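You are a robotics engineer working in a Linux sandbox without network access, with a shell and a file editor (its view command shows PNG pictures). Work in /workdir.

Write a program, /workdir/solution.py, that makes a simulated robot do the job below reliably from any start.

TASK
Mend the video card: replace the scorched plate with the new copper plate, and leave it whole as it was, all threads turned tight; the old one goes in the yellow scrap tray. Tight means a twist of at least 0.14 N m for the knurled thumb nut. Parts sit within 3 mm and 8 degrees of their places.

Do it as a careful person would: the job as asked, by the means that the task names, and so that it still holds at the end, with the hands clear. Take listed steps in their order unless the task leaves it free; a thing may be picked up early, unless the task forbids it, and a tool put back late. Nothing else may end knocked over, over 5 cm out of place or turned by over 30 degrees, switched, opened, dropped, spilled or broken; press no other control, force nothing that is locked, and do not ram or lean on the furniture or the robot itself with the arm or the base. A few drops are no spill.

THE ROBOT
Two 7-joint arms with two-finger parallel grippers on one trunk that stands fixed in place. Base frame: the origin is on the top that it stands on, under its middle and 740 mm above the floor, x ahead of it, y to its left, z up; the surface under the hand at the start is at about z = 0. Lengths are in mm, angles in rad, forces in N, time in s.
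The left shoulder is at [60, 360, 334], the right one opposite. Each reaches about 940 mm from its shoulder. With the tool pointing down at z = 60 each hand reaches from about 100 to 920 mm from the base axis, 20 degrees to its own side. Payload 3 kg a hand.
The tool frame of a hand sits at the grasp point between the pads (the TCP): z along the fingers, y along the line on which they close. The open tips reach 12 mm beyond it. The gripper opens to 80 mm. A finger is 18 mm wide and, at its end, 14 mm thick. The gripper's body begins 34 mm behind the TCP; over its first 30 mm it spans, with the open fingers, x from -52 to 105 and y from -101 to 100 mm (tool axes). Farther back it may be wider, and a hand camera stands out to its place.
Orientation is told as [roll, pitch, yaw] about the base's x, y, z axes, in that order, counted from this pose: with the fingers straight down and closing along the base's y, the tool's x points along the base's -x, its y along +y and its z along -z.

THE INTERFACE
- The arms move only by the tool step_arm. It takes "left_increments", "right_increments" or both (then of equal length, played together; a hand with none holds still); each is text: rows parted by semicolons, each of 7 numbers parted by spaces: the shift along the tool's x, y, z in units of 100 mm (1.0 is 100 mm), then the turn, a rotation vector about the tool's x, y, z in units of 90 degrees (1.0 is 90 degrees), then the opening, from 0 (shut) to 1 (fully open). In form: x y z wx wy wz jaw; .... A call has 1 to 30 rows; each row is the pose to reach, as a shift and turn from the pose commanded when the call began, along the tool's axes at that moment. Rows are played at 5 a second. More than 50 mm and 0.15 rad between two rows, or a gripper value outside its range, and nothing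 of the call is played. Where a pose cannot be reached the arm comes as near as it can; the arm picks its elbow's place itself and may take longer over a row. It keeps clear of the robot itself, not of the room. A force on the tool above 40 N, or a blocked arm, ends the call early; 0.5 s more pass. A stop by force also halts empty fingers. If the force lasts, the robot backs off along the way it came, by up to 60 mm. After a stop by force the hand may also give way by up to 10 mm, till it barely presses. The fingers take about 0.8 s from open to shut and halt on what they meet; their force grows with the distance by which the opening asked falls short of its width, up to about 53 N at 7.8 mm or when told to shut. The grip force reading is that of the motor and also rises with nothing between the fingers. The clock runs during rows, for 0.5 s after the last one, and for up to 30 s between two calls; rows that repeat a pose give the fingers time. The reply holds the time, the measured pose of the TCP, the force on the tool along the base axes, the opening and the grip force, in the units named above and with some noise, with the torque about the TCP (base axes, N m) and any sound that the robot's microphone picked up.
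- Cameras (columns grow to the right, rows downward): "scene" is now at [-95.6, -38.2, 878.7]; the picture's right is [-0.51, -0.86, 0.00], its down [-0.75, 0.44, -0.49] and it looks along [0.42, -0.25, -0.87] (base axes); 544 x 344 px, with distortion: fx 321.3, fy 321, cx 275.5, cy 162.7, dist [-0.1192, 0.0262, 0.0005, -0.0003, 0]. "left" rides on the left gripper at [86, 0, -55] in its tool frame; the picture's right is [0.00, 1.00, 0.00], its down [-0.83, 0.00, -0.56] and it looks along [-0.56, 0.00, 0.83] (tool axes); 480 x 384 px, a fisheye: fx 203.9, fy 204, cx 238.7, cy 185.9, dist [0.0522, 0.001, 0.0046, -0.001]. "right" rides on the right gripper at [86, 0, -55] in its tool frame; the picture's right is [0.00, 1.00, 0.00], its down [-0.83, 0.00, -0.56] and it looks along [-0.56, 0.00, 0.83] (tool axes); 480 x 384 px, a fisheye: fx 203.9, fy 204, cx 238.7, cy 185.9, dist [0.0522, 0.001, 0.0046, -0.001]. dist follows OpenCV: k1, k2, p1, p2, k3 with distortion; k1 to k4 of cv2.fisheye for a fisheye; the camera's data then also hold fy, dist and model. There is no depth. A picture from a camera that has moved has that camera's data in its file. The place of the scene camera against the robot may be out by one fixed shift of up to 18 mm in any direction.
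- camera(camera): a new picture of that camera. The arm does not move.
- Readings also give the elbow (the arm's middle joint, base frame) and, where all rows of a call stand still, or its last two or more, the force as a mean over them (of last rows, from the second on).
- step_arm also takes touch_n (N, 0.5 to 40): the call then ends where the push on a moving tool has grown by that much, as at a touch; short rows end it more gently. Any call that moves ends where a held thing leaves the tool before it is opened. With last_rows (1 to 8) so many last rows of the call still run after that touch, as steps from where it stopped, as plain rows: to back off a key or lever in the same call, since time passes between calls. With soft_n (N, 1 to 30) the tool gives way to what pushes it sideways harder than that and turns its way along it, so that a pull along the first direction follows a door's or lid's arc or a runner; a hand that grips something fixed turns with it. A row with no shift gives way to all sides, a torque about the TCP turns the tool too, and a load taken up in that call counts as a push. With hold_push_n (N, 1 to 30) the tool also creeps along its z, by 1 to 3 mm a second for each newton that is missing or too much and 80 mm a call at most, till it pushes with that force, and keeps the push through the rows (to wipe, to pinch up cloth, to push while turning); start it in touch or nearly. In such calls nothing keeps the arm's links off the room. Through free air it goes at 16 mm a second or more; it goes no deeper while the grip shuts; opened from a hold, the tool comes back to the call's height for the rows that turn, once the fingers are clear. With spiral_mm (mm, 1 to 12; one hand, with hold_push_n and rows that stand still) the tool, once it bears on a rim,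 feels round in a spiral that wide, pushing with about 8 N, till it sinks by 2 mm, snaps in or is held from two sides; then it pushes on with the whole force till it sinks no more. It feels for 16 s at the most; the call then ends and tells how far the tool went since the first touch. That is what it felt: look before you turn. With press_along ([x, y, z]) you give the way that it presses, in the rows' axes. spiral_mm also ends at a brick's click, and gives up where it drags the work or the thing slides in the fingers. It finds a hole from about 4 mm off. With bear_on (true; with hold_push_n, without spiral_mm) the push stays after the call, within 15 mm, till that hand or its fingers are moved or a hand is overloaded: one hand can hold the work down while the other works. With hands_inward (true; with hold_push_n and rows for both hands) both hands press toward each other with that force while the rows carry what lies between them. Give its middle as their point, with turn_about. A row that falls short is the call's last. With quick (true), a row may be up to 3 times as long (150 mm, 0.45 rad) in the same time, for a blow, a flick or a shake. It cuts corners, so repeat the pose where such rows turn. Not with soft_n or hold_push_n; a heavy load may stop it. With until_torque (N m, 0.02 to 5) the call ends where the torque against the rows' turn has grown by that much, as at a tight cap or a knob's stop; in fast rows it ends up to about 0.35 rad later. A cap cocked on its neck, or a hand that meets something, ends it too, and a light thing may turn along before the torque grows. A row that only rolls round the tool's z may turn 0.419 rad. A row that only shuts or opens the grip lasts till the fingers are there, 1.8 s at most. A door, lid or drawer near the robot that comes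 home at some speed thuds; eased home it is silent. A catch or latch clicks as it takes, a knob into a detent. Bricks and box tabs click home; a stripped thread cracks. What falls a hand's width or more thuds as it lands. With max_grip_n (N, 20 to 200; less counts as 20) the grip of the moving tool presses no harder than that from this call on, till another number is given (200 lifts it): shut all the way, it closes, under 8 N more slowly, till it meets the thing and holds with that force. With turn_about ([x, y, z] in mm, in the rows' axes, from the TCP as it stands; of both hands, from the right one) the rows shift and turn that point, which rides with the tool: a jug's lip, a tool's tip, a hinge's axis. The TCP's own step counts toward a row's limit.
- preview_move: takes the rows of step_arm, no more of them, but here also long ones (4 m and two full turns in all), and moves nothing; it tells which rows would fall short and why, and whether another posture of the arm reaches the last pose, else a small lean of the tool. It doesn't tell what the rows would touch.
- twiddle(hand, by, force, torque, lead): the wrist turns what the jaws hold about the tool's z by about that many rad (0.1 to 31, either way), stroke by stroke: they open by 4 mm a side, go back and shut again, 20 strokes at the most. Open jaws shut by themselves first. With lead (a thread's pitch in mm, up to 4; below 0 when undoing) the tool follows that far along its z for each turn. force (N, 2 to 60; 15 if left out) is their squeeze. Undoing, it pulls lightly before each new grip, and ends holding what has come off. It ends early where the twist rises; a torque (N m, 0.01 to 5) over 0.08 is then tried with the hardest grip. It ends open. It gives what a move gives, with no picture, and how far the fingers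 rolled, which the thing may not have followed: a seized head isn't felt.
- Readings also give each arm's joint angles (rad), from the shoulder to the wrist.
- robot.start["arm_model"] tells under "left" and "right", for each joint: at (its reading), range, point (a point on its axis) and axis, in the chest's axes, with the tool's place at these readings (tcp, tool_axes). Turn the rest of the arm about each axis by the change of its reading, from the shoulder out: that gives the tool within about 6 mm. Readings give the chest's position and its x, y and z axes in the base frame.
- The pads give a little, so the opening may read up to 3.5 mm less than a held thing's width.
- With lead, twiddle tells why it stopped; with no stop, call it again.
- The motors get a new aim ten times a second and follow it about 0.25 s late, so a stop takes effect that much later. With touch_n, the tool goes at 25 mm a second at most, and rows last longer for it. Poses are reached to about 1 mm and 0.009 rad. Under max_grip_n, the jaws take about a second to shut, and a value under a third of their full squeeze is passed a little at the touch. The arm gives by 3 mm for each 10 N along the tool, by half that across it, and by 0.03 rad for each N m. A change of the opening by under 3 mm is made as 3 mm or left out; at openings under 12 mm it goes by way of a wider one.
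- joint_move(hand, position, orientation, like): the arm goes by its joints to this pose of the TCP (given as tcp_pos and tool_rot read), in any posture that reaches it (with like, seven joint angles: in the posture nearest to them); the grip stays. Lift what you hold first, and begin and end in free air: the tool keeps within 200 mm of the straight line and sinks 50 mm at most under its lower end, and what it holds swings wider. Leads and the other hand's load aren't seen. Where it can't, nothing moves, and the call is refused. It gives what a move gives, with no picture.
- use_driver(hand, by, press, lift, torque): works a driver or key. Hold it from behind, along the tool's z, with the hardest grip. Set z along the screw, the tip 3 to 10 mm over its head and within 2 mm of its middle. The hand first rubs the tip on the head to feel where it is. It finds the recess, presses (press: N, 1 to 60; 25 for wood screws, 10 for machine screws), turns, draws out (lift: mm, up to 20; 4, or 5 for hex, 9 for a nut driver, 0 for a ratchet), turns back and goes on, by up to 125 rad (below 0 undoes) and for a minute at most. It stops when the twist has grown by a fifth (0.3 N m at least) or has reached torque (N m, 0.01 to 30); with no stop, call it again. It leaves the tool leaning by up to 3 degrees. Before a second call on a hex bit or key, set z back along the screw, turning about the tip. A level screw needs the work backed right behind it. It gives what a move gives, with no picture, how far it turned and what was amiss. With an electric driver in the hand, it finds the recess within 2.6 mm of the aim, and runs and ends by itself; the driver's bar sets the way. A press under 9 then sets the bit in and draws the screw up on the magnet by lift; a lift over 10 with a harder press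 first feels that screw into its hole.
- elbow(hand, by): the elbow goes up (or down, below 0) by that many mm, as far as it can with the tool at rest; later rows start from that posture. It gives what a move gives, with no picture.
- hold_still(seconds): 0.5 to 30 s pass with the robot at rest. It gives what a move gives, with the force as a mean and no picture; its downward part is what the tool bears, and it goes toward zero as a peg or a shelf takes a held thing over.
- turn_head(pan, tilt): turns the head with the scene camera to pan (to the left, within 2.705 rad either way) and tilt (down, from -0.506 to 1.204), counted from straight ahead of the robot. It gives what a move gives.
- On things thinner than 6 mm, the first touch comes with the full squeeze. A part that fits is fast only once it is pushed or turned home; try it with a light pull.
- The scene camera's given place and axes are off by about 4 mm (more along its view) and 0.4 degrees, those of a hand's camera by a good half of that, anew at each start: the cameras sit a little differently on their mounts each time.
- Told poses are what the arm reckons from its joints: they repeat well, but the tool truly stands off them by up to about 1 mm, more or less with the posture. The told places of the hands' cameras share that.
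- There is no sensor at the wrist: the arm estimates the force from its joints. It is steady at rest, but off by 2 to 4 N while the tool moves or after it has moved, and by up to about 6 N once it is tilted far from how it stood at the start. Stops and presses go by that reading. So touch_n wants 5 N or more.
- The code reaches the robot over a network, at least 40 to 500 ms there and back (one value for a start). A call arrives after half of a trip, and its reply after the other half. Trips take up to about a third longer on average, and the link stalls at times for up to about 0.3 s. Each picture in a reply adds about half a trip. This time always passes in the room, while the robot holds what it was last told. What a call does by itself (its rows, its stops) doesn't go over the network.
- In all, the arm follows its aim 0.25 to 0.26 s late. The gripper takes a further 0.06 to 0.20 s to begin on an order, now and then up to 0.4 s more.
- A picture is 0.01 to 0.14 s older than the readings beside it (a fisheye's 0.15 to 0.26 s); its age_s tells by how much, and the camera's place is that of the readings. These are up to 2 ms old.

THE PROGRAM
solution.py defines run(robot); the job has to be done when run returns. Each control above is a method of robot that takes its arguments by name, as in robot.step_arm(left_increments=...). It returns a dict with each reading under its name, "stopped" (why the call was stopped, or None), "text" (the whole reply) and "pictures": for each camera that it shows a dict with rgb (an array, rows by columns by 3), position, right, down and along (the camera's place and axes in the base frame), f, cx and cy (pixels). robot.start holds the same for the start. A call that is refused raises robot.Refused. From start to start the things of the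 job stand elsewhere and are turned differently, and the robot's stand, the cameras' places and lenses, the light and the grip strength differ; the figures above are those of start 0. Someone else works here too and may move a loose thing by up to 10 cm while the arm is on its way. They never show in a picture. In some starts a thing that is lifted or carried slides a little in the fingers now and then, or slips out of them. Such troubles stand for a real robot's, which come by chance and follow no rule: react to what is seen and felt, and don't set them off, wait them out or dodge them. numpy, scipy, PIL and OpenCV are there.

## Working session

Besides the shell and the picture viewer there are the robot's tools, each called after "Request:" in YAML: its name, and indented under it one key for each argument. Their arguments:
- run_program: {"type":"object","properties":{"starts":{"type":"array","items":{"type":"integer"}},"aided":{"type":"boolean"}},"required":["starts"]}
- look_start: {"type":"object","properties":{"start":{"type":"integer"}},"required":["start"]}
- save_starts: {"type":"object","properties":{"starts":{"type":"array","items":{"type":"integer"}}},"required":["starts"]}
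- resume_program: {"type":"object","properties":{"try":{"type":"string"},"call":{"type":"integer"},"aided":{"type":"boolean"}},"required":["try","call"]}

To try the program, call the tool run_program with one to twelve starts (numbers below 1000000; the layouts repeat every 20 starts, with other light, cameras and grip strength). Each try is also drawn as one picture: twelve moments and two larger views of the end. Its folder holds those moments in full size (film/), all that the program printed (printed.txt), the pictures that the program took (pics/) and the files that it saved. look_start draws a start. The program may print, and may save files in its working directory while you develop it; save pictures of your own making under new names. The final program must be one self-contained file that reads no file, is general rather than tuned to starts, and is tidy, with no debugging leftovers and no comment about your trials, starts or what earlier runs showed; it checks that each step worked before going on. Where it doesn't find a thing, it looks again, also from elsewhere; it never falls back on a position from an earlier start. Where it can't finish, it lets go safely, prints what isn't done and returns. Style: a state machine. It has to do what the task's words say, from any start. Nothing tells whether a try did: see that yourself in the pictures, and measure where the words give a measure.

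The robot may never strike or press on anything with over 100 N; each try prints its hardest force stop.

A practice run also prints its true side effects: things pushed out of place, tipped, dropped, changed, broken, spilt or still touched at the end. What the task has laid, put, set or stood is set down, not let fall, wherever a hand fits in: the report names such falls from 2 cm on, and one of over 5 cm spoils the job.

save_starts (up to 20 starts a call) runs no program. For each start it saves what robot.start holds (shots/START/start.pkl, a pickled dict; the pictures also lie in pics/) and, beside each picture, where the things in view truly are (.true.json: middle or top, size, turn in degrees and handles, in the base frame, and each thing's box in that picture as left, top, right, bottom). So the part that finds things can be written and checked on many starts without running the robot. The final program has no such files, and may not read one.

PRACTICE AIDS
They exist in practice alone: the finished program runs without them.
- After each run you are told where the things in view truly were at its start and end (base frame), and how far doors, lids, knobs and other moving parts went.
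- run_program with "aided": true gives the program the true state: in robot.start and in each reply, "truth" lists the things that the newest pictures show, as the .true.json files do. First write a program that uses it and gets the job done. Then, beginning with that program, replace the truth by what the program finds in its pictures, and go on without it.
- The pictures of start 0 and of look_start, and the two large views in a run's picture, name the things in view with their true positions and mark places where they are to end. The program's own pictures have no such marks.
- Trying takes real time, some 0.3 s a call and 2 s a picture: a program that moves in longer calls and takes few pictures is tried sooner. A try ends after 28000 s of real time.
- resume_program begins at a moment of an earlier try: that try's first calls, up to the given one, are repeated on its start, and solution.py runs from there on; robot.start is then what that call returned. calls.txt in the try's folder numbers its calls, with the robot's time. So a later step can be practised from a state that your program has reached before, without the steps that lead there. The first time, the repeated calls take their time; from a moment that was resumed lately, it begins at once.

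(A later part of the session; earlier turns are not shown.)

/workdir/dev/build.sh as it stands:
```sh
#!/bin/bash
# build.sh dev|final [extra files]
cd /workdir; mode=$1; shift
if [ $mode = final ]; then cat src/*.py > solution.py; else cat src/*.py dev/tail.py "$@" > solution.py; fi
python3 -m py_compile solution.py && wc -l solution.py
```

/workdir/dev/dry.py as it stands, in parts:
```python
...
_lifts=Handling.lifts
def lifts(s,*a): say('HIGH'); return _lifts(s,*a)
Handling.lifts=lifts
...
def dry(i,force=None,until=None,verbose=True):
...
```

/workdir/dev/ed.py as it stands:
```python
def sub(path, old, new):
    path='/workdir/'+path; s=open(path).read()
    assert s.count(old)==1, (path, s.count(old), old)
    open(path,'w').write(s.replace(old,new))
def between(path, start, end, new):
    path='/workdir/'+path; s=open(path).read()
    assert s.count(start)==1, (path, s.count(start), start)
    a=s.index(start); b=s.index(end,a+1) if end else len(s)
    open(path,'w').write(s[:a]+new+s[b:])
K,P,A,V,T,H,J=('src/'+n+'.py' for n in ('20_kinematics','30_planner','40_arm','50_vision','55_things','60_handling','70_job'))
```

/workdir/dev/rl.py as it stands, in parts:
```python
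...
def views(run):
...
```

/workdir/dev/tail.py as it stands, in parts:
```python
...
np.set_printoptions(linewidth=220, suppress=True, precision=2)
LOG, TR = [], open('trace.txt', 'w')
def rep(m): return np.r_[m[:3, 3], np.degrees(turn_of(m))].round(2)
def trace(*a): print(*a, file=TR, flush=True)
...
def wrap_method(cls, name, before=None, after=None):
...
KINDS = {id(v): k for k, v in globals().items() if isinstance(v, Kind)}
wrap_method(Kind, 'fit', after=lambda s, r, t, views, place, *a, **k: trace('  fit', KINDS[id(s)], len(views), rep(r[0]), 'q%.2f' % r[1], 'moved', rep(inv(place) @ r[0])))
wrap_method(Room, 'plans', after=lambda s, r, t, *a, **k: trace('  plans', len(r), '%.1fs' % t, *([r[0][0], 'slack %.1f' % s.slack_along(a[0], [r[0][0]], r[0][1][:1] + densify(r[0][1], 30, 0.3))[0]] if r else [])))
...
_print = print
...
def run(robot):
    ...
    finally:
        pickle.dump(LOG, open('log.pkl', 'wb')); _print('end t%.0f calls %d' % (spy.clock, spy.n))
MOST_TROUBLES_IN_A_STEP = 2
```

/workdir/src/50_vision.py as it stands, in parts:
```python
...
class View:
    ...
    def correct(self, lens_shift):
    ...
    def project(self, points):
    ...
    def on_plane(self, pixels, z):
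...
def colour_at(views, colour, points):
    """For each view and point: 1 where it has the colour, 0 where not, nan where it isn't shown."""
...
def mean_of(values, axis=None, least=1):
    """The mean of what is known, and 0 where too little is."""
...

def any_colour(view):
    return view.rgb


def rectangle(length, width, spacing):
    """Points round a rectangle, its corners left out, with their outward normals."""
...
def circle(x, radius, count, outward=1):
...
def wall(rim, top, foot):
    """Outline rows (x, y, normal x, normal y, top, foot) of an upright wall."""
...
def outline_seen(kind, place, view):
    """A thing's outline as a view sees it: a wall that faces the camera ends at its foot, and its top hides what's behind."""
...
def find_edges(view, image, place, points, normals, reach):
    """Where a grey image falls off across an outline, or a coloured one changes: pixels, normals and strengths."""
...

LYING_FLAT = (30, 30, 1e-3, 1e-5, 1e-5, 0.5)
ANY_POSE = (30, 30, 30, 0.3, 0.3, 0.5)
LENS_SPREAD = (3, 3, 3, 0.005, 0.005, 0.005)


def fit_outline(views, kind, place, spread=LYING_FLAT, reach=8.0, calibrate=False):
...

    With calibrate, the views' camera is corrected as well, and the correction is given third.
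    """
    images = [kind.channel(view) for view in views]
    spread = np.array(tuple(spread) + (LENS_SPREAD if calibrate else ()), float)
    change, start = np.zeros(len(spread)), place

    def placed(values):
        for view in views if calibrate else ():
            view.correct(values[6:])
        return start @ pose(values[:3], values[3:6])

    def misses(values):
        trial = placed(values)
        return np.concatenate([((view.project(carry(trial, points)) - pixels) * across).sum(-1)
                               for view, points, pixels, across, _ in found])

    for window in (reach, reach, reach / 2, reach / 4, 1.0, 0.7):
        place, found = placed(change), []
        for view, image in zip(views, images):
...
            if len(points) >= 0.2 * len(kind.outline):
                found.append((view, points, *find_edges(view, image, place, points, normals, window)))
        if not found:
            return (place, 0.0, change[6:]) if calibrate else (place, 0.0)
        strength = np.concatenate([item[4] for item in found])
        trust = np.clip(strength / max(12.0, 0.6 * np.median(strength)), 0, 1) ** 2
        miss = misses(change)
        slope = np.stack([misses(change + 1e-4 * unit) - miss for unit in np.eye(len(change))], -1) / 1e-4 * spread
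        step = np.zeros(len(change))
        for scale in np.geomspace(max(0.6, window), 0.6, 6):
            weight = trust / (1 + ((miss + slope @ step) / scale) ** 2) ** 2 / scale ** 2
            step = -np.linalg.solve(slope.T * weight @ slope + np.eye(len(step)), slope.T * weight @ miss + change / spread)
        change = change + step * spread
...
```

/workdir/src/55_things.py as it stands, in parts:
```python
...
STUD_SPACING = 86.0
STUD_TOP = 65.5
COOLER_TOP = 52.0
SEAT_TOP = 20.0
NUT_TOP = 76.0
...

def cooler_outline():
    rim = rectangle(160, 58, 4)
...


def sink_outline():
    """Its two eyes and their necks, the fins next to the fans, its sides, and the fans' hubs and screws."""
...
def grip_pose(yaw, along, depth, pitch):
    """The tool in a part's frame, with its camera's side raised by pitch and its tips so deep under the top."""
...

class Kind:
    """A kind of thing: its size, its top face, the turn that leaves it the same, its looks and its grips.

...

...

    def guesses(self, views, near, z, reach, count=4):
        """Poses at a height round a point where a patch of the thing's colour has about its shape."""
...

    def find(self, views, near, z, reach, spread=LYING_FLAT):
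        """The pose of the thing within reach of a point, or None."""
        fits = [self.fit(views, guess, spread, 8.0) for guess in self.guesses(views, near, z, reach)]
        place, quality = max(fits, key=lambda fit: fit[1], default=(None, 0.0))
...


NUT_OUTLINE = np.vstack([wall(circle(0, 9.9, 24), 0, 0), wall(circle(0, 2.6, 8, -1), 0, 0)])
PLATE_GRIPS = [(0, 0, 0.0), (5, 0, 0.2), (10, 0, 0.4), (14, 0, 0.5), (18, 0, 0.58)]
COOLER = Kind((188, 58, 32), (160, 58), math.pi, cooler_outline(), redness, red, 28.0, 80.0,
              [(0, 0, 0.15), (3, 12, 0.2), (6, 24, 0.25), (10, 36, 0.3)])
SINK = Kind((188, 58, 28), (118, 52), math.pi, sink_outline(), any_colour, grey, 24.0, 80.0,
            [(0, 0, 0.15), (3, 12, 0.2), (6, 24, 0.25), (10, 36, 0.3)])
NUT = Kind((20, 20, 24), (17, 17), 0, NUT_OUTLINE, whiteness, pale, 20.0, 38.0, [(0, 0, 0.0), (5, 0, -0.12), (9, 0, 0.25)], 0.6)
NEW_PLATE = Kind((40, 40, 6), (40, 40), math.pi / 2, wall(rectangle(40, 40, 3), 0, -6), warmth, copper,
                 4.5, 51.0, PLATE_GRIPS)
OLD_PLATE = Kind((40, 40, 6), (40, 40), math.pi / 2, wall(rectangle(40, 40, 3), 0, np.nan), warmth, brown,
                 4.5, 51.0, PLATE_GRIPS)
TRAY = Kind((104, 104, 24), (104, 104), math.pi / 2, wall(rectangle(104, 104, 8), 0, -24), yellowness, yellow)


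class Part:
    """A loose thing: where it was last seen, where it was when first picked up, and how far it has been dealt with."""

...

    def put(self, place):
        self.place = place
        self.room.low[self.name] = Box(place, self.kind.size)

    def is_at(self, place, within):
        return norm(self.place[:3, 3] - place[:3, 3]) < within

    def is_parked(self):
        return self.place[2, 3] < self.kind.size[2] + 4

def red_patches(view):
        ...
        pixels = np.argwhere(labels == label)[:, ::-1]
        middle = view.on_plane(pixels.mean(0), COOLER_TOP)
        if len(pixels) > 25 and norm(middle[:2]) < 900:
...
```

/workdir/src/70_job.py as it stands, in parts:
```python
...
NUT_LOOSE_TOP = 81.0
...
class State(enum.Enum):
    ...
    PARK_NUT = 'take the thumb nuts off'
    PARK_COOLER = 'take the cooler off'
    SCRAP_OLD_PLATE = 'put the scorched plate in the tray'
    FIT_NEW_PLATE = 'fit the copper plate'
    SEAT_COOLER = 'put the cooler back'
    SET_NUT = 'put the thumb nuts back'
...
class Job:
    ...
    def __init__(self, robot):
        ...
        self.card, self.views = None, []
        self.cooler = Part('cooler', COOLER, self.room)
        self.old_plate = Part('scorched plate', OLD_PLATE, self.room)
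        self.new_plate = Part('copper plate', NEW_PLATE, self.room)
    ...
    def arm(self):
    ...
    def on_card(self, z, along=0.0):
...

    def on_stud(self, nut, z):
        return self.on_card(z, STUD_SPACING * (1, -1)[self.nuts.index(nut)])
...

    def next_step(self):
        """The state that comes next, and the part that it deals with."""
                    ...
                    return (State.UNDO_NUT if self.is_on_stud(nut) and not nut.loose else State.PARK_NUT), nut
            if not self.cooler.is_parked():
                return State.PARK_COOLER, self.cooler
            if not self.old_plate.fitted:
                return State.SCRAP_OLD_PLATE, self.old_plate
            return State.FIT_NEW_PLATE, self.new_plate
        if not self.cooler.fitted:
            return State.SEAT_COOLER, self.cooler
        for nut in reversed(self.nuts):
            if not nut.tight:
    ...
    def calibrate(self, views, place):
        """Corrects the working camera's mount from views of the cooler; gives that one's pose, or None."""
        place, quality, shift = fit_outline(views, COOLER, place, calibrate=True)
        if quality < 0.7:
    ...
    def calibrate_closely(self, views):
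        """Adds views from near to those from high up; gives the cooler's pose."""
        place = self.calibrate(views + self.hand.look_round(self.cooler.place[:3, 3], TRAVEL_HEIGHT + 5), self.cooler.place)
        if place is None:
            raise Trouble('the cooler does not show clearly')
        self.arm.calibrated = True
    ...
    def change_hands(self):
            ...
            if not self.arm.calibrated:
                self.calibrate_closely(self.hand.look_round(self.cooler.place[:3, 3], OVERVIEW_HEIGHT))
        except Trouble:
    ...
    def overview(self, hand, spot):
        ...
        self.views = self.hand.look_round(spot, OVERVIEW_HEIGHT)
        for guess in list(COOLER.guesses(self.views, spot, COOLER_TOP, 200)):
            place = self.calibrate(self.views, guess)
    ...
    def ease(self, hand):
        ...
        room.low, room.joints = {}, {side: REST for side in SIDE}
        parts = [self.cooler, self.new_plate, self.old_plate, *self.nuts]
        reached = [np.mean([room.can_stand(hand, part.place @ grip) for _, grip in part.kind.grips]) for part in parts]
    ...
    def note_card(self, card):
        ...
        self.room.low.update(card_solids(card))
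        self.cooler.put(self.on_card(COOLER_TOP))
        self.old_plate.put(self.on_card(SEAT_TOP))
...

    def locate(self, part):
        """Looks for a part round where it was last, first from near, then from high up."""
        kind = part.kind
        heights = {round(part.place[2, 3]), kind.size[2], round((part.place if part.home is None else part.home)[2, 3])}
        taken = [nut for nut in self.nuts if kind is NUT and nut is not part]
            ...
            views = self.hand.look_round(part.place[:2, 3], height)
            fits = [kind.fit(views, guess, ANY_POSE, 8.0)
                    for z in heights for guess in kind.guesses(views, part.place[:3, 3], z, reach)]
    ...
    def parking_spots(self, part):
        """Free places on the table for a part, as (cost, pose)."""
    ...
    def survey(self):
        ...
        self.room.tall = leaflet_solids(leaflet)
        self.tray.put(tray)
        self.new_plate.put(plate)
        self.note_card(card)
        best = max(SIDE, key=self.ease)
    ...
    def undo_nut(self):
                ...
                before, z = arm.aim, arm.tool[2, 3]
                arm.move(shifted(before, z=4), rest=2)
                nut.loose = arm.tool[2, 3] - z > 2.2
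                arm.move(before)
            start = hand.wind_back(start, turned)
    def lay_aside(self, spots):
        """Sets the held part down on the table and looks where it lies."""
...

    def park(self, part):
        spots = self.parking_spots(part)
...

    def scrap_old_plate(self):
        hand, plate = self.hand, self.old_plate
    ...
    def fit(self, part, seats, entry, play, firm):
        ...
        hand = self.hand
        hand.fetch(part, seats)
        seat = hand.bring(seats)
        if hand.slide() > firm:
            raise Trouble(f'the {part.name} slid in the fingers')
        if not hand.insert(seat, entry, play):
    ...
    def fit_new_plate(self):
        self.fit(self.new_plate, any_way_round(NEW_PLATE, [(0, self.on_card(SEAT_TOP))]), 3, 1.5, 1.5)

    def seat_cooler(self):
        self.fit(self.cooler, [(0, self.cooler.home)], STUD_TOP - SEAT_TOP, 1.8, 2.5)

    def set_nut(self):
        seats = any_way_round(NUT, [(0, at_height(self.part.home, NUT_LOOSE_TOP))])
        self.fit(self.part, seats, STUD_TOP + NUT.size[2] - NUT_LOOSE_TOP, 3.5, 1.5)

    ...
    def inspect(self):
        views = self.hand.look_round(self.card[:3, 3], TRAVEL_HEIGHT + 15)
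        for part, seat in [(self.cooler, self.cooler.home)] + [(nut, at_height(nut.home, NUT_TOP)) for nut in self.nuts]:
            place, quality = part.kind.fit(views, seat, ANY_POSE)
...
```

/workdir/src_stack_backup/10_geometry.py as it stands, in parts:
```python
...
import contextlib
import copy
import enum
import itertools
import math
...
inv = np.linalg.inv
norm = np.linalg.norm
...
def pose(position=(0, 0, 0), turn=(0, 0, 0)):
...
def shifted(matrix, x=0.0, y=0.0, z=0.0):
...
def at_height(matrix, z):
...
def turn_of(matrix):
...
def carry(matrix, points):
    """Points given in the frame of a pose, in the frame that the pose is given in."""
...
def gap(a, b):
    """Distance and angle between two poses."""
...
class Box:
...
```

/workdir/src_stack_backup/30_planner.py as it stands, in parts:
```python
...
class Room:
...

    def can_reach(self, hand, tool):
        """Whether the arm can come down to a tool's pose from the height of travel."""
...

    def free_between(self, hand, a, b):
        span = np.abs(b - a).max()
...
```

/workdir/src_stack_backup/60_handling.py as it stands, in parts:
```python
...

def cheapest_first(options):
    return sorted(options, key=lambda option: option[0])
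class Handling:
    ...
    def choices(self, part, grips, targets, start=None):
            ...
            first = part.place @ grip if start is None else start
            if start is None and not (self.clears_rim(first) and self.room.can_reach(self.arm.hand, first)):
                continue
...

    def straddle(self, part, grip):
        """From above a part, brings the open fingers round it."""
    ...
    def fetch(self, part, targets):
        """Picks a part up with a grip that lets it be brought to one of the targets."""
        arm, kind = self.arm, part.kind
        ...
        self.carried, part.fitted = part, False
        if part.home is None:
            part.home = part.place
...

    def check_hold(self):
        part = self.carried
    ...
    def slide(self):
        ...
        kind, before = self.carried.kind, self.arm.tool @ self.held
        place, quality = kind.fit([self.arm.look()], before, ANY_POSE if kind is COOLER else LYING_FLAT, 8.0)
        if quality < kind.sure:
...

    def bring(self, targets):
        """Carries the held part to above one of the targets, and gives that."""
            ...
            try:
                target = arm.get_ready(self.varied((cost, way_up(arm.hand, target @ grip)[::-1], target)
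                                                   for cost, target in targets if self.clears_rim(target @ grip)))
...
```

View /workdir/tmp/m.png

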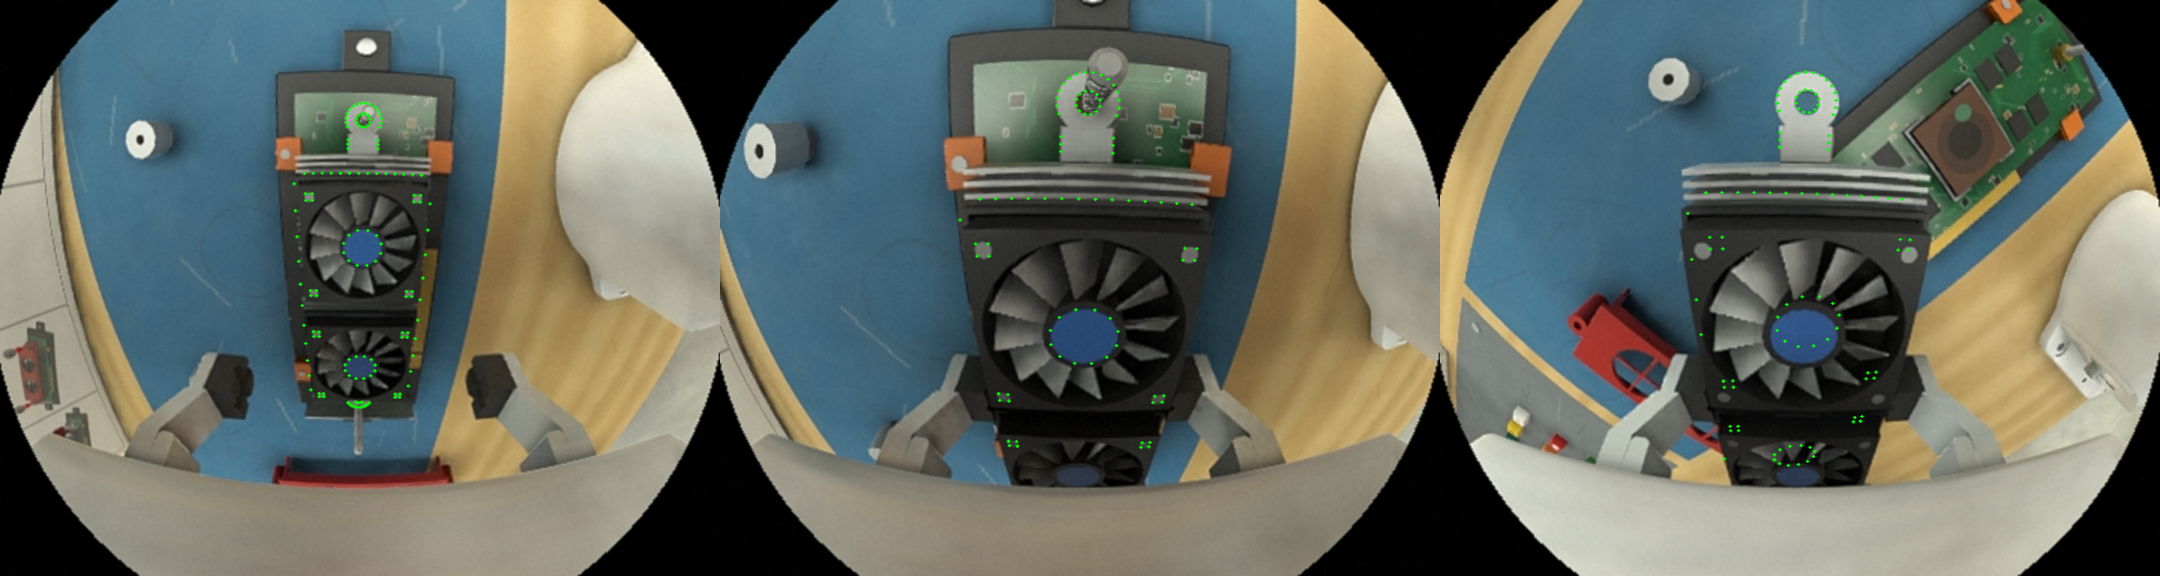

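```bash
cd /workdir && python3 - <<'E'
exec(open('/workdir/dev/ed.py').read())
G='src/10_geometry.py'
sub(G,'import copy\n','import copy\nimport dataclasses\n')
sub(V,'''def any_colour(view):''','''def darkness(view):
    return -view.rgb.max(-1)


def any_colour(view):''')
between(V,'LYING_FLAT = ',None,'''LYING_FLAT = (30, 30, 1e-3, 1e-5, 1e-5, 0.5)
ANY_POSE = (30, 30, 30, 0.3, 0.3, 0.5)
LENS_SPREAD = (3, 3, 3, 0.005, 0.005, 0.005)


def fit_outline(views, kind, channel, start, spread=LYING_FLAT, reach=8.0, frame=None, calibrate=False):
    """Moves a thing's outline onto the edges in views. Gives its pose and the share of it that lies on edges.

    The spread tells how freely it shifts and turns, in its own frame or in the given one.
    With calibrate, the views' camera is corrected as well, and the correction is given third.
    """
    images = [channel(view) for view in views]
    spread = np.array(tuple(spread) + (LENS_SPREAD if calibrate else ()), float)
    change, frame = np.zeros(len(spread)), start if frame is None else frame

    def placed(values):
        for view in views if calibrate else ():
            view.correct(values[6:])
        return frame @ pose(values[:3], values[3:6]) @ inv(frame) @ start

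    def misses(values):
        trial = placed(values)
        return np.concatenate([((view.project(carry(trial, points)) - pixels) * across).sum(-1)
                               for view, points, pixels, across, _ in found])

    for window in (reach, reach, reach / 2, reach / 4, 1.0, 0.7):
        place, found = placed(change), []
        for view, image in zip(views, images):
            points, normals = outline_seen(kind, place, view)
            if len(points) >= 0.2 * len(kind.outline):
                found.append((view, points, *find_edges(view, image, place, points, normals, window)))
        if not found:
            return place, 0.0, change[6:]
        strength = np.concatenate([item[4] for item in found])
        trust = np.clip(strength / max(12.0, 0.6 * np.median(strength)), 0, 1) ** 2
        miss = misses(change)
        slope = np.stack([misses(change + 1e-4 * unit) - miss for unit in np.eye(len(change))], -1) / 1e-4 * spread
        step = np.zeros(len(change))
        for scale in np.geomspace(max(0.6, window), 0.6, 6):
            weight = trust / (1 + ((miss + slope @ step) / scale) ** 2) ** 2 / scale ** 2
            step = -np.linalg.solve(slope.T * weight @ slope + np.eye(len(step)), slope.T * weight @ miss + change / spread)
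        change = change + step * spread
    ranges = np.concatenate([norm(carry(place, points) - view.eye, axis=-1) / view.focal[0] for view, points, *_ in found])
    on_edges = (np.abs(misses(change)) < np.maximum(1.0, 0.35 / ranges)) & (trust > 0.2)
    return placed(change), float(on_edges.mean()), change[6:]
''')
sub(T,'COOLER_TOP = 52.0\n','SHROUD_TOP = 52.0\nFAN_TOP = 48.0\n')
sub(T,'def cooler_outline','def shroud_outline')
between(T,'class Kind:','    def guesses(','''@dataclasses.dataclass(eq=False)
class Kind:
    """A kind of thing, how it looks and how it is gripped. A thing's pose is that of the middle of its top."""

    size: tuple
    period: float  # the turn that leaves it the same, 0 if any does
    face: tuple  # the part of its top that has its colour
    colour: object
    outline: np.ndarray
    channels: tuple  # images in which its outline may show
    tries: int = 2  # of fitting the outline, from guesses a little apart
    sure: float = 0.45  # the least share of the outline that must show
    blur: float = 0.0  # what one view can't tell of its place
    depth: float = 0.0
    opening: float = 80.0
    holds: tuple = ()  # (cost, shift along it, pitch) of its grips

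    def __post_init__(self):
        self.grips = [(cost, grip_pose(yaw, along, self.depth, pitch)) for cost, along, pitch in self.holds
                      for yaw in self.same_looks()]
        spans = (np.linspace(-side, side, 2 + side // 20) / 2 for side in self.size[:2])
        self.underside = grid(*spans, -self.size[2]).reshape(-1, 3)
        self.body = np.vstack([self.underside * (1, 1, share) for share in (0, 0.5, 1)])

    def same_looks(self):
        return np.arange(0, 2 * math.pi - 0.01, self.period or math.pi / 6)

    def fit(self, views, guess, spread=LYING_FLAT, frame=None):
        """The pose near a guess that fits the views, and how sure it is that this thing lies there."""
        spread = tuple(spread[:5]) + (spread[5] if self.period else 1e-5,)
        axes, chance, best = guess if frame is None else frame, np.random.default_rng(0), (guess, 0.0)
        face = grid(*(np.linspace(-side, side, 8) / 2 for side in self.face))
        for attempt, channel in zip(range(self.tries), itertools.cycle(self.channels)):
            nudge = chance.normal(0, np.minimum(spread, (3, 3, 4, 0.03, 0.03, 0.04))) * (attempt >= len(self.channels))
            start = axes @ pose(nudge[:3], nudge[3:]) @ inv(axes) @ guess
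            place, quality, _ = fit_outline(views, self, channel, start, spread, 7.0, frame)
            quality *= min(1.0, float(mean_of(colour_at(views, self.colour, carry(place, face)), least=8)) / 0.45)
            if quality > best[1] + 0.03:
                best = place, quality
            if quality > 0.85:
                break
        return best

    def fit_held(self, view, guess):
        """The same for a thing between the pads, where it can only slide in their plane."""
        spread = (30, 1e-3, 30, 1e-5, 0.3, 1e-5) if self.size[0] > 100 else (0.3, 1e-3, 30, 1e-5, 0.03, 1e-5)
        return self.fit([view], guess, spread, view.tool)

''')
sub(T,'fits = [self.fit(views, guess, spread, 8.0) for','fits = [self.fit(views, guess, spread) for')
between(T,'NUT_OUTLINE =','class Part:','''NUT_OUTLINE = np.vstack([wall(circle(0, 9.9, 24), 0, 0), wall(circle(0, 2.6, 8, -1), 0, 0)])
PLATE_HOLDS = ((0, 0, 0.0), (5, 0, 0.2), (10, 0, 0.4), (14, 0, 0.5), (18, 0, 0.58))
SHROUD = Kind((188, 58, 29), math.pi, (160, 58), red, shroud_outline(), (redness,),
              depth=11.0, holds=((0, 0, 0.0), (6, 15, 0.0), (8, 0, 0.15), (12, 25, 0.15), (16, 20, 0.3)))
SINK = Kind((188, 58, 28), math.pi, (118, 52), grey, sink_outline(), (any_colour, whiteness), tries=24, sure=0.55,
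            depth=24.0, holds=((0, 0, 0.15), (3, 12, 0.2), (6, 24, 0.25), (10, 36, 0.3)))
NUT = Kind((20, 20, 24), 0, (17, 17), pale, NUT_OUTLINE, (whiteness, any_colour), tries=4, sure=0.6, blur=2.5,
           depth=20.0, opening=38.0, holds=((0, 0, 0.0), (5, 0, -0.12), (9, 0, 0.25)))
NEW_PLATE = Kind((40, 40, 6), math.pi / 2, (40, 40), copper, wall(rectangle(40, 40, 3), 0, -6), (warmth, redness),
                 depth=4.5, opening=51.0, holds=PLATE_HOLDS)
OLD_PLATE = Kind((40, 40, 6), math.pi / 2, (40, 40), brown, wall(rectangle(40, 40, 3), 0, np.nan), (warmth, darkness),
                 depth=4.5, opening=51.0, holds=PLATE_HOLDS)
TRAY = Kind((104, 104, 24), math.pi / 2, (104, 104), yellow, wall(rectangle(104, 104, 8), 0, -24), (yellowness,))


''')
sub(T,'"""A loose thing: where it was last seen, where it was when first picked up, and how far it has been dealt with."""','"""A loose thing: where it is, where it was at first, and how far it has been dealt with."""')
sub(T,'''        self.place = place
        self.room.low[self.name] = Box(place, self.kind.size)
''','''        self.place = place
        self.room.low[self.name] = Box(place, self.kind.size)

    def begin_at(self, place):
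        self.home = place
        self.put(place)
''')
sub(T,'view.on_plane(pixels.mean(0), COOLER_TOP)','view.on_plane(pixels.mean(0), SHROUD_TOP)')

# handling
sub(H,'''def cheapest_first(''','''def squared(held, grip):
    """How a part sits once the pads have shut on it: they leave it only its shift and turn in their plane."""
    off = held @ grip
    return pose(off[:3, 3] * (1, 0, 1), turn_of(off) * (0, 1, 0)) @ inv(grip)


def cheapest_first(''')
between(H,'    def lifts(','    def straddle(','''    def way_down(self, part, grip, tool):
        """Poses from the height of travel down to a tool's; near the table they keep a held part straight."""
        above = self.room.skim([tool], underside_with(part, grip))[0]
        return way_up(self.arm.hand, above)[::-1] + [tool]

    def lifts(self, part, targets):
        """The ways to lift a part high, with grips that can come down on a target from there."""
        room, hand, usable = self.room, self.arm.hand, []
        for cost, _, grip, target, first, last in self.varied(self.choices(part, part.kind.grips, targets))[:600]:
            if not any(grip is known for known in usable) and room.can_reach(hand, self.way_down(part, grip, last)):
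                usable.append(grip)
                yield cost, self.way_down(part, grip, first), (grip, target, None)

    def confirm(self, part, within=7.0):
        """Looks whether a part lies where it is thought to, and notes its exact place."""
        place, quality = part.kind.fit([self.arm.look()], part.place)
        distance, angle = gap(place, part.place)
        if quality < part.kind.sure or distance > within or angle > 0.15:
            raise Trouble(f'the {part.name} is not where it was')
        if distance > part.kind.blur:
            part.place = place

''')
sub(H,'self.room.can_reach(self.arm.hand, first))','self.room.can_reach(self.arm.hand, way_up(self.arm.hand, first)[::-1]))')
between(P,'    def can_reach(','    def free_between(','''    def can_reach(self, hand, path):
        """Whether the arm can follow a path that begins at the height of travel."""
        return self.hand_slack(path).min() > 0 and len(self.starts_for(hand, path[:1] + densify(path, 30, 0.3))[0]) > 0

''')
between(H,'''        if part.home is None:''','    def check_hold(','''        self.held = squared(inv(arm.tool) @ part.place, grip)
        start = arm.aim
        arm.move(*self.room.skim([start], underside_with(part, grip)), speed=25, rest=1, touch_n=14)
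        if arm.stopped and self.holds(kind):
            arm.lower(arm.aim[2, 3] - start[2, 3] + 1)
            self.release()
            part.loose = False
            raise Trouble(f'the {part.name} does not come away')
        self.check_hold()
        return self.slide()

''')
sub(H,'"""Picks a part up with a grip that lets it be brought to one of the targets."""','"""Picks a part up with a grip that lets it be brought to one of the targets; gives how far it slid."""')
between(H,'''        place, quality = kind.fit([self.arm.look()], before, ANY_POSE''','    def bring(','''        place, quality = kind.fit_held(self.arm.look(), before)
        if quality < kind.sure:
            return math.inf
        slid = norm(carry(place, kind.underside) - carry(before, kind.underside), axis=-1).max()
        if slid > kind.blur:
            self.held = inv(self.arm.tool) @ place
        return slid

''')
sub(H,'''way_up(arm.hand, target @ grip)[::-1], target)''','''self.way_down(part, grip, target @ grip), target)''')

# job
sub(J,'''    PARK_COOLER = 'take the cooler off'
''','''    PARK_COOLER = 'take the shroud and the heat sink off'
''')
sub(J,"'put the cooler back'","'put the heat sink and the shroud back'")
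sub(J,'''        self.cooler = Part('cooler', COOLER, self.room)
''','''        self.shroud = Part('shroud', SHROUD, self.room)
        self.sink = Part('heat sink', SINK, self.room)
''')
sub(J,'''            if not self.cooler.is_parked():
                return State.PARK_COOLER, self.cooler
''','''            for part in (self.shroud, self.sink):
                if not part.is_parked():
                    return State.PARK_COOLER, part
''')
sub(J,'''        if not self.cooler.fitted:
            return State.SEAT_COOLER, self.cooler
''','''        for part in (self.sink, self.shroud):
            if not part.fitted:
                return State.SEAT_COOLER, part
''')
sub(J,'fit_outline(views, COOLER, place, calibrate=True)','fit_outline(views, SHROUD, redness, place, calibrate=True)')
s=open('/workdir/'+J).read()
s=s.replace('from views of the cooler','from views of the shroud').replace("gives the cooler's pose","gives the shroud's pose").replace('self.cooler.place[:3, 3], TRAVEL_HEIGHT + 5), self.cooler.place)','self.shroud.place[:3, 3], TRAVEL_HEIGHT + 5), self.shroud.place)').replace("'the cooler does not show clearly'","'the shroud does not show clearly'").replace('self.hand.look_round(self.cooler.place[:3, 3], OVERVIEW','self.hand.look_round(self.shroud.place[:3, 3], OVERVIEW').replace('COOLER.guesses(self.views, spot, COOLER_TOP, 200)','SHROUD.guesses(self.views, spot, SHROUD_TOP, 200)').replace('parts = [self.cooler, self.new_plate','parts = [self.sink, self.new_plate').replace('kind.fit(views, guess, ANY_POSE, 8.0)','kind.fit(views, guess, ANY_POSE)')
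open('/workdir/'+J,'w').write(s)
between(J,'        self.cooler.put(self.on_card(COOLER_TOP))','    def locate(','''        self.shroud.begin_at(self.on_card(SHROUD_TOP))
        self.sink.begin_at(self.on_card(FAN_TOP))
        self.old_plate.begin_at(self.on_card(SEAT_TOP))
        self.hand.pocket = self.old_plate.home
        for nut, end in zip(self.nuts, (1, -1)):
            nut.begin_at(self.on_card(NUT_TOP, end * STUD_SPACING))

''')
between(J,'    def on_stud(','    def next_step(','''    @staticmethod
    def is_on_stud(nut):
        return nut.is_at(shifted(nut.home, z=2), 8)

''')
sub(J,'round((part.place if part.home is None else part.home)[2, 3])','round(part.home[2, 3])')
sub(J,'''        self.tray.put(tray)
        self.new_plate.put(plate)
''','''        self.tray.begin_at(tray)
        self.new_plate.begin_at(plate)
''')
sub(J,'''                arm.move(shifted(before, z=4), rest=2)
                nut.loose = arm.tool[2, 3] - z > 2.2
''','''                nut.loose = arm.move(shifted(before, z=5), speed=5, rest=1, touch_n=12) and arm.tool[2, 3] - z > 3
''')
between(J,'    def park(self','    def scrap_old_plate(','''    def keep_spot_for(self, part):
        """Marks the place where a part of the cooler is likely to be put once what lies on it is off."""
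        room, low = self.room, self.room.low
        over = [self.shroud, part] + [nut for nut in self.nuts if not nut.is_parked()]
        room.low = {name: solid for name, solid in low.items() if name not in [upper.name for upper in over]}
        try:
            plans = room.plans(self.arm.hand, self.hand.skims(part, part.kind.grips, self.parking_spots(part)), 2)
        finally:
            room.low = low
        if plans:
            room.low['kept for the ' + part.name] = Box(plans[0][2][1], part.kind.size)

    def park(self, part):
        for later in (self.sink, self.shroud):
            if later is not part and not later.is_parked() and 'kept for the ' + later.name not in self.room.low:
                self.keep_spot_for(later)
        self.room.low.pop('kept for the ' + part.name, None)
        spots = self.parking_spots(part)
        self.hand.fetch(part, spots)
        self.lay_aside(spots)

    def park_nut(self):
        self.park(self.part)

    def park_cooler(self):
        self.park(self.part)

''')
sub(J,'''        hand.fetch(part, seats)
        seat = hand.bring(seats)
        if hand.slide() > firm:
''','''        slid = hand.fetch(part, seats)
        if slid <= firm:
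            seat = hand.bring(seats)
            slid = hand.slide()
        if slid > firm:
''')
sub(J,"self.on_card(SEAT_TOP))]), 3, 1.5, 1.5)","self.on_card(SEAT_TOP))]), 3, 1.5, 2.0)")
sub(J,"self.fit(self.cooler, [(0, self.cooler.home)], STUD_TOP - SEAT_TOP, 1.8, 2.5)","foot = self.part.home[2, 3] - self.part.kind.size[2]\n        self.fit(self.part, [(0, self.part.home)], STUD_TOP - foot, 2.0, 3.0)")
sub(J,"- NUT_LOOSE_TOP, 3.5, 1.5)","- NUT_LOOSE_TOP, 3.5, 2.5)")
sub(J,"[(self.cooler, self.cooler.home)] + [(nut, at_height(nut.home, NUT_TOP)) for nut in self.nuts]","[(part, part.home) for part in (self.shroud, *self.nuts)]")
sub('dev/tail.py',"wrap_method(Kind, 'fit', after","wrap_method(Kind, 'fit', after")
E
grep -n "cooler\|COOLER" src/*.py dev/dry.py dev/tail.py | cut -c1-170; cat dev/dry.py dev/all.sh
```

```text
src/10_geometry.py:1:"""Mends a video card: swaps the scorched plate under its cooler for the new copper plate.
src/70_job.py:13:    PARK_COOLER = 'take the shroud and the heat sink off'
src/70_job.py:16:    SEAT_COOLER = 'put the heat sink and the shroud back'
src/70_job.py:62:                    return State.PARK_COOLER, part
src/70_job.py:68:                return State.SEAT_COOLER, part
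src/70_job.py:288:        """Marks the place where a part of the cooler is likely to be put once what lies on it is off."""
src/70_job.py:311:    def park_cooler(self):
src/70_job.py:343:    def seat_cooler(self):
dev/tail.py:53:            WATCH[0] = ('nut',) if 'NUT' in _s.name else ('shroud', 'sink', 'fan') if 'COOLER' in _s.name else ('scorched', 'tray') if 'OLD' in _s.name els
"""Offline dry run of the planning for a layout."""
exec(open('/workdir/dev/t12.py').read().split("if __name__")[0])
class Bot:
    class Refused(Exception): pass
    def __init__(s,i): s.start=pickle.load(open(f'/workdir/shots/{i}/start.pkl','rb'))
OUT=[]; SWITCH=[True]
def say(*a): OUT.append(' '.join(str(x) for x in a))
def fam(q): return ('F+' if q[4]>1.7 else 'F-' if q[4]<-1.7 else 'n')
def play(self,rows,**o):
    tools=densify([self.tool]+[t for t,_ in rows],30,0.3)
    c=follow(self.hand,[self.joints],tools)[0]
    self.minslack=min(getattr(self,'minslack',99),self.room.slack(self.hand,c).min())
    if np.isnan(c[-1]).any(): raise Trouble('follow failed')
    self.joints=self.room.joints[self.hand]=c[-1]; self.aim,self.jaw=rows[-1]; self.tool=self.aim.copy(); self.stopped=None
    return True
def hop(self,q):
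    self.joints=self.room.joints[self.hand]=q; self.aim=tool_pose(self.hand,q); self.tool=self.aim.copy(); self.hops=getattr(self,'hops',0)+1; return True
Arm.play,Arm.hop,Arm.can_follow,Arm.look=play,hop,(lambda s,p:True),(lambda s:None)
Kind.fit=lambda s,v,p,*a,**k:(p,1.0)
Handling.holds=lambda s,k:True
Handling.slide=lambda s:0.0
def set_down(s,t): s.arm.move(t@inv(s.held)); s.release()
def insert(s,t,*a): s.arm.move(t@inv(s.held)); return True
Handling.set_down,Handling.insert=set_down,insert
_lifts=Handling.lifts
def lifts(s,*a): say('HIGH'); return _lifts(s,*a)
Handling.lifts=lifts
def make(i,force=None):
    room,card,L=room_for(i); job=Job(Bot(i)); R=job.room
    def colour(views,c,points):
        p=carry(inv(card),points); m=(p[...,0]>-310)|(p[...,1]<-75); m&=(p[...,1]>-340)&(p[...,1]<400)
        for f in BASE_FEET: m&=f.ground_distance(points)>0
        m&=np.min([s.ground_distance(points) for s in room.tall[:1]+[Box(card,(262,86,1)),Box(tray,(104,104,1)),Box(L['copper plate']@level(39,0),(150,70,1))]],0)>0
        m&=norm(points[...,:2],axis=-1)>55
        return m[None]*1.0
    globals()['colour_at']=colour
    tray=card@level(288,121,24)
    def survey():
        for arm in job.arms.values(): arm.rise(345)
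        job.use(min(SIDE,key=lambda h:norm(card[:3,3]-shoulder(h))))
        job.hand.look_round(card[:3,3],OVERVIEW_HEIGHT)
        R.tall=room.tall; job.tray.put(tray); job.new_plate.put(at_height(L['copper plate'],19)); job.note_card(card)
        e={h:round(job.ease(h),1) for h in SIDE}; best=force or max(SIDE,key=e.get); say(e)
        if best!=job.arm.hand: job.use(best); job.hand.look_round(card[:3,3],OVERVIEW_HEIGHT)
        say('low views',len(job.hand.look_round(card[:3,3],TRAVEL_HEIGHT+5)))
        job.surveyed=True
    def undo():
        say('stroke %.1f'%job.hand.take_up_turning(job.part,-1)); job.part.put(at_height(job.part.place,81)); job.part.loose=True
    def tighten():
        say('stroke %.1f'%job.hand.take_up_turning(job.part,1)); job.part.put(job.on_stud(job.part,76)); job.part.tight=True
    job.survey,job.undo_nut,job.tighten_nut=survey,undo,tighten
    return job,card
def dry(i,force=None,until=None,verbose=True):
    job,card=make(i,force); state=State.SURVEY; short=[]; failed=None
    while state is not State.DONE and state is not until:
        t0=time.time(); OUT.clear(); part=job.part; name=state.name+(str(job.nuts.index(part)) if 'NUT' in state.name else '')
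        for a in job.arms.values(): a.hops=0; a.minslack=99
        try: getattr(job,state.name.lower())(); state,job.part=job.next_step()
        except Trouble as e:
            print(i,job.arm.hand,name,'TROUBLE',e,*OUT,'%.0fs'%(time.time()-t0),flush=True)
            if failed==name or job.hand.carried is not None or not SWITCH[0]: break
            failed=name; job.use(other(job.arm.hand)); short.append('<'+job.arm.hand+'>'); continue
        line='%s %s hops %d slack %.0f %.0fs'%(name,fam(job.arm.joints),job.arm.hops,job.arm.minslack,time.time()-t0)
        if verbose: print(i,job.arm.hand,line,*OUT,rep(inv(card)@part.place)[[0,1,5]].round() if 'PARK' in name else '',flush=True)
        short.append('!'*('HIGH' in OUT)+'%s/%d/%.0f/%.0fs'%(fam(job.arm.joints),job.arm.hops,job.arm.minslack,time.time()-t0))
    if not verbose: print(i,job.arm.hand,state.name,*short,flush=True)
    return job,card
if __name__=='__main__' and sys.argv[0].endswith('dry.py'):
    for a in sys.argv[1].split(','):
        dry(int(a.rstrip('lr')),{'l':'left','r':'right'}.get(a[-1]),verbose=len(sys.argv)>2)
#!/bin/bash
export OMP_NUM_THREADS=1; cd /workdir
python3 dev/dry.py ${1:-0,1,2,3,10,11,13,14,17,18} $3 > tmp/d1.txt 2>&1 &
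python3 dev/dry.py ${2:-4,6,9,5,7,8,12,19,15,16} $3 > tmp/d2.txt 2>&1; wait; cat tmp/d1.txt tmp/d2.txt
```

```bash
cd /workdir && python3 - <<'E'
exec(open('/workdir/dev/ed.py').read())
sub('dev/dry.py',"job.part.put(job.on_stud(job.part,76))","job.part.put(job.part.home)")
sub('dev/dry.py',"job.tray.put(tray); job.new_plate.put(at_height(L['copper plate'],19))","job.tray.begin_at(tray); job.new_plate.begin_at(at_height(L['copper plate'],19))")
sub('dev/tail.py',"MOST_TROUBLES_IN_A_STEP = 2","MOST_TROUBLES_IN_A_STEP = 3")
sub('dev/tail.py',"trace('  fit', KINDS[id(s)], len(views), rep(r[0]), 'q%.2f' % r[1], 'moved', rep(inv(place) @ r[0])))","(trace('  fit', KINDS[id(s)], len(views), rep(r[0]), 'q%.2f' % r[1], 'moved', rep(inv(place) @ r[0])), FITS.append((KINDS[id(s)], len(LOG), len(views), place, a, r))))")
sub('dev/tail.py',"LOG, TR = [], open","FITS, LOG, TR = [], [], open")
sub('dev/tail.py',"pickle.dump(LOG, open('log.pkl', 'wb')); _print(","pickle.dump(LOG, open('log.pkl', 'wb')); pickle.dump(FITS, open('fits.pkl', 'wb')); _print(")
E
dev/build.sh dev; OMP_NUM_THREADS=1 timeout 500 python3 dev/dry.py 5 v
```

```text
1840 solution.py
5 left SURVEY n hops 13 slack 24 1s {'right': -1.1, 'left': -0.5} low views 4 
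5 left UNDO_NUT0 n hops 4 slack 20 1s stroke -3.9 
5 left PARK_NUT0 n hops 1 slack 30 4s [160. 115.   0.]
5 left UNDO_NUT1 F+ hops 6 slack 14 4s stroke -3.9 
5 left PARK_NUT1 F+ hops 1 slack 8 2s [-200.   70.    0.]
5 left PARK_COOLER n hops 6 slack 7 3s [265.  10.   0.]
5 left PARK_COOLER n hops 2 slack 22 1s [ -5. 145.   0.]
5 left SCRAP_OLD_PLATE n hops 2 slack 19 2s 
5 left FIT_NEW_PLATE n hops 4 slack 0 1s 
5 left SEAT_COOLER n hops 2 slack 8 1s 
5 left SEAT_COOLER n hops 4 slack 8 1s 
5 left SET_NUT1 F+ hops 7 slack 11 1s 
5 left TIGHTEN_NUT1 F+ hops 2 slack 17 3s stroke 3.9 
5 left SET_NUT0 n hops 6 slack 18 1s 
5 left TIGHTEN_NUT0 n hops 1 slack 23 0s stroke 3.9 
5 left INSPECT n hops 7 slack 19 0s 
```

Request:
run_program:
  starts: [0,5]
  aided: true

```text
start 0: the program ran to its end; ended at 740 s after 365 calls; force stops 0; side effects: none; picture: runs/022_start0/film.png
truly, at the start (base frame, mm): copper plate middle [193.0, -496.0, 16.0], turned -67.0 degrees; wide heat sink middle [245.0, -280.0, 30.0], turned -90.0 degrees; card fan middle [245.0, -247.0, 42.0], turned -90.0 degrees; card fan middle [245.0, -313.0, 42.0], turned -90.0 degrees; fan shroud middle [245.0, -280.0, 37.0], turned -90.0 degrees; knurled thumb nut middle [245.0, -194.0, 64.0], turned -90.0 degrees; knurled thumb nut middle [245.0, -366.0, 64.0], turned -90.0 degrees; yellow scrap tray top [366.0, -568.0, 4.0], turned 90.0 degrees; video card leaflet middle [575.0, -270.0, 133.0], turned -100.0 degrees; yellow scrap tray middle [366.0, -568.0, 12.0], turned -90.0 degrees; plate holder middle [209.0, -532.0, 7.0], turned -67.0 degrees; white keycap middle [339.0, 192.0, 6.0], turned -83.0 degrees; red keycap middle [285.0, 189.0, 6.0], turned -94.0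 degrees; yellow keycap middle [341.0, 241.0, 6.0], turned -84.0 degrees
truly, at the end (base frame, mm): copper plate middle [332.0, -455.0, 3.0], turned 0.0 degrees; wide heat sink middle [193.0, -21.0, 10.0], turned 30.0 degrees; card fan middle [165.0, -37.0, 22.0], turned 30.0 degrees; card fan middle [222.0, -4.0, 22.0], turned 30.0 degrees; fan shroud middle [376.0, -229.0, 15.0], turned -90.0 degrees; knurled thumb nut middle [165.0, -126.0, 12.0], turned -22.0 degrees; knurled thumb nut middle [361.0, -394.0, 12.0], turned -78.0 degrees; scorched plate middle [364.0, -569.0, 7.0], turned -90.0 degrees; yellow scrap tray top [366.0, -568.0, 4.0], turned 90.0 degrees
Trouble at "fit the copper plate": the copper plate slid in the fingers.
Trouble at "fit the copper plate": the copper plate slid in the fingers.
Trouble at "fit the copper plate": the copper plate slid in the fingers.
Trouble at "fit the copper plate": the copper plate slid in the fingers.
Not done: fit the copper plate; put the heat sink and the shroud back; put the thumb nuts back; turn the thumb nuts tight; check the card.
end t740 calls 365

start 5: the program ran to its end; ended at 418 s after 206 calls; force stops 0; side effects: none; picture: runs/022_start5/film.png
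truly, at the start (base frame, mm): copper plate middle [92.0, -108.0, 16.0], turned -87.0 degrees; wide heat sink middle [195.0, 70.0, 30.0], turned -90.0 degrees; card fan middle [195.0, 103.0, 42.0], turned -90.0 degrees; card fan middle [195.0, 37.0, 42.0], turned -90.0 degrees; fan shroud middle [195.0, 70.0, 37.0], turned -90.0 degrees; knurled thumb nut middle [195.0, 156.0, 64.0], turned -90.0 degrees; knurled thumb nut middle [195.0, -16.0, 64.0], turned -90.0 degrees; yellow scrap tray top [316.0, -218.0, 4.0], turned 90.0 degrees; video card leaflet middle [548.0, 99.0, 133.0], turned -81.0 degrees; yellow scrap tray middle [316.0, -218.0, 12.0], turned -90.0 degrees
truly, at the end (base frame, mm): copper plate middle [92.0, -108.0, 16.0], turned -87.0 degrees; wide heat sink middle [195.0, 70.0, 30.0], turned -90.0 degrees; card fan middle [195.0, 103.0, 42.0], turned -90.0 degrees; card fan middle [196.0, 37.0, 42.0], turned -90.0 degrees; fan shroud middle [195.0, 70.0, 37.0], turned -90.0 degrees; knurled thumb nut middle [195.0, 156.0, 64.0], turned -90.0 degrees; knurled thumb nut middle [195.0, -16.0, 68.0], turned 97.0 degrees; yellow scrap tray top [316.0, -218.0, 4.0], turned 90.0 degrees; shortcut keypad middle [195.0, 770.0, 15.0], turned -90.0 degrees
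Trouble at "take the thumb nuts off": the first nut does not come away.
Trouble at "take the thumb nuts off": the first nut does not come away.
Trouble at "take the thumb nuts off": the first nut does not come away.
Trouble at "take the thumb nuts off": the first nut does not come away.
Not done: take the thumb nuts off; take the shroud and the heat sink off; put the scorched plate in the tray; fit the copper plate; put the heat sink and the shroud back; put the thumb nuts back; turn the thumb nuts tight; check the card.
end t418 calls 206
```

```bash
cd /workdir; for r in runs/022*; do echo $r; grep -n "^==\|PRINT" $r/trace.txt | cut -c1-150; done
```

```text
runs/022_start0
1:== SURVEY None right t0
61:== UNDO_NUT first nut right t82
131:== PARK_NUT first nut right t247
155:== UNDO_NUT second nut right t286
187:== PARK_NUT second nut right t381
212:== PARK_COOLER shroud right t420
236:== PARK_COOLER heat sink right t453
269:== SCRAP_OLD_PLATE scorched plate right t509
297:== FIT_NEW_PLATE copper plate right t546
338:PRINT Trouble at "fit the copper plate": the copper plate slid in the fingers.
339:== RECOVER copper plate right t610
348:== FIT_NEW_PLATE copper plate right t624
364:PRINT Trouble at "fit the copper plate": the copper plate slid in the fingers.
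365:== RECOVER copper plate right t646
374:== FIT_NEW_PLATE copper plate right t656
391:PRINT Trouble at "fit the copper plate": the copper plate slid in the fingers.
392:== RECOVER copper plate right t680
401:== FIT_NEW_PLATE copper plate right t691
415:PRINT Trouble at "fit the copper plate": the copper plate slid in the fingers.
436:PRINT Not done: fit the copper plate; put the heat sink and the shroud back; put the thumb nuts back; turn the thumb nuts tight; check the card.
runs/022_start5
1:== SURVEY None right t0
47:== UNDO_NUT first nut left t57
79:== PARK_NUT first nut left t151
96:PRINT Trouble at "take the thumb nuts off": the first nut does not come away.
97:== RECOVER first nut left t175
125:== UNDO_NUT first nut left t197
139:== PARK_NUT first nut left t228
153:PRINT Trouble at "take the thumb nuts off": the first nut does not come away.
154:== RECOVER first nut left t247
181:== UNDO_NUT first nut left t268
195:== PARK_NUT first nut left t297
209:PRINT Trouble at "take the thumb nuts off": the first nut does not come away.
210:== RECOVER first nut left t317
238:== UNDO_NUT first nut left t341
252:== PARK_NUT first nut left t371
267:PRINT Trouble at "take the thumb nuts off": the first nut does not come away.
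277:PRINT Not done: take the thumb nuts off; take the shroud and the heat sink off; put the scorched plate in the tray; fit the copper plate; put the 
```

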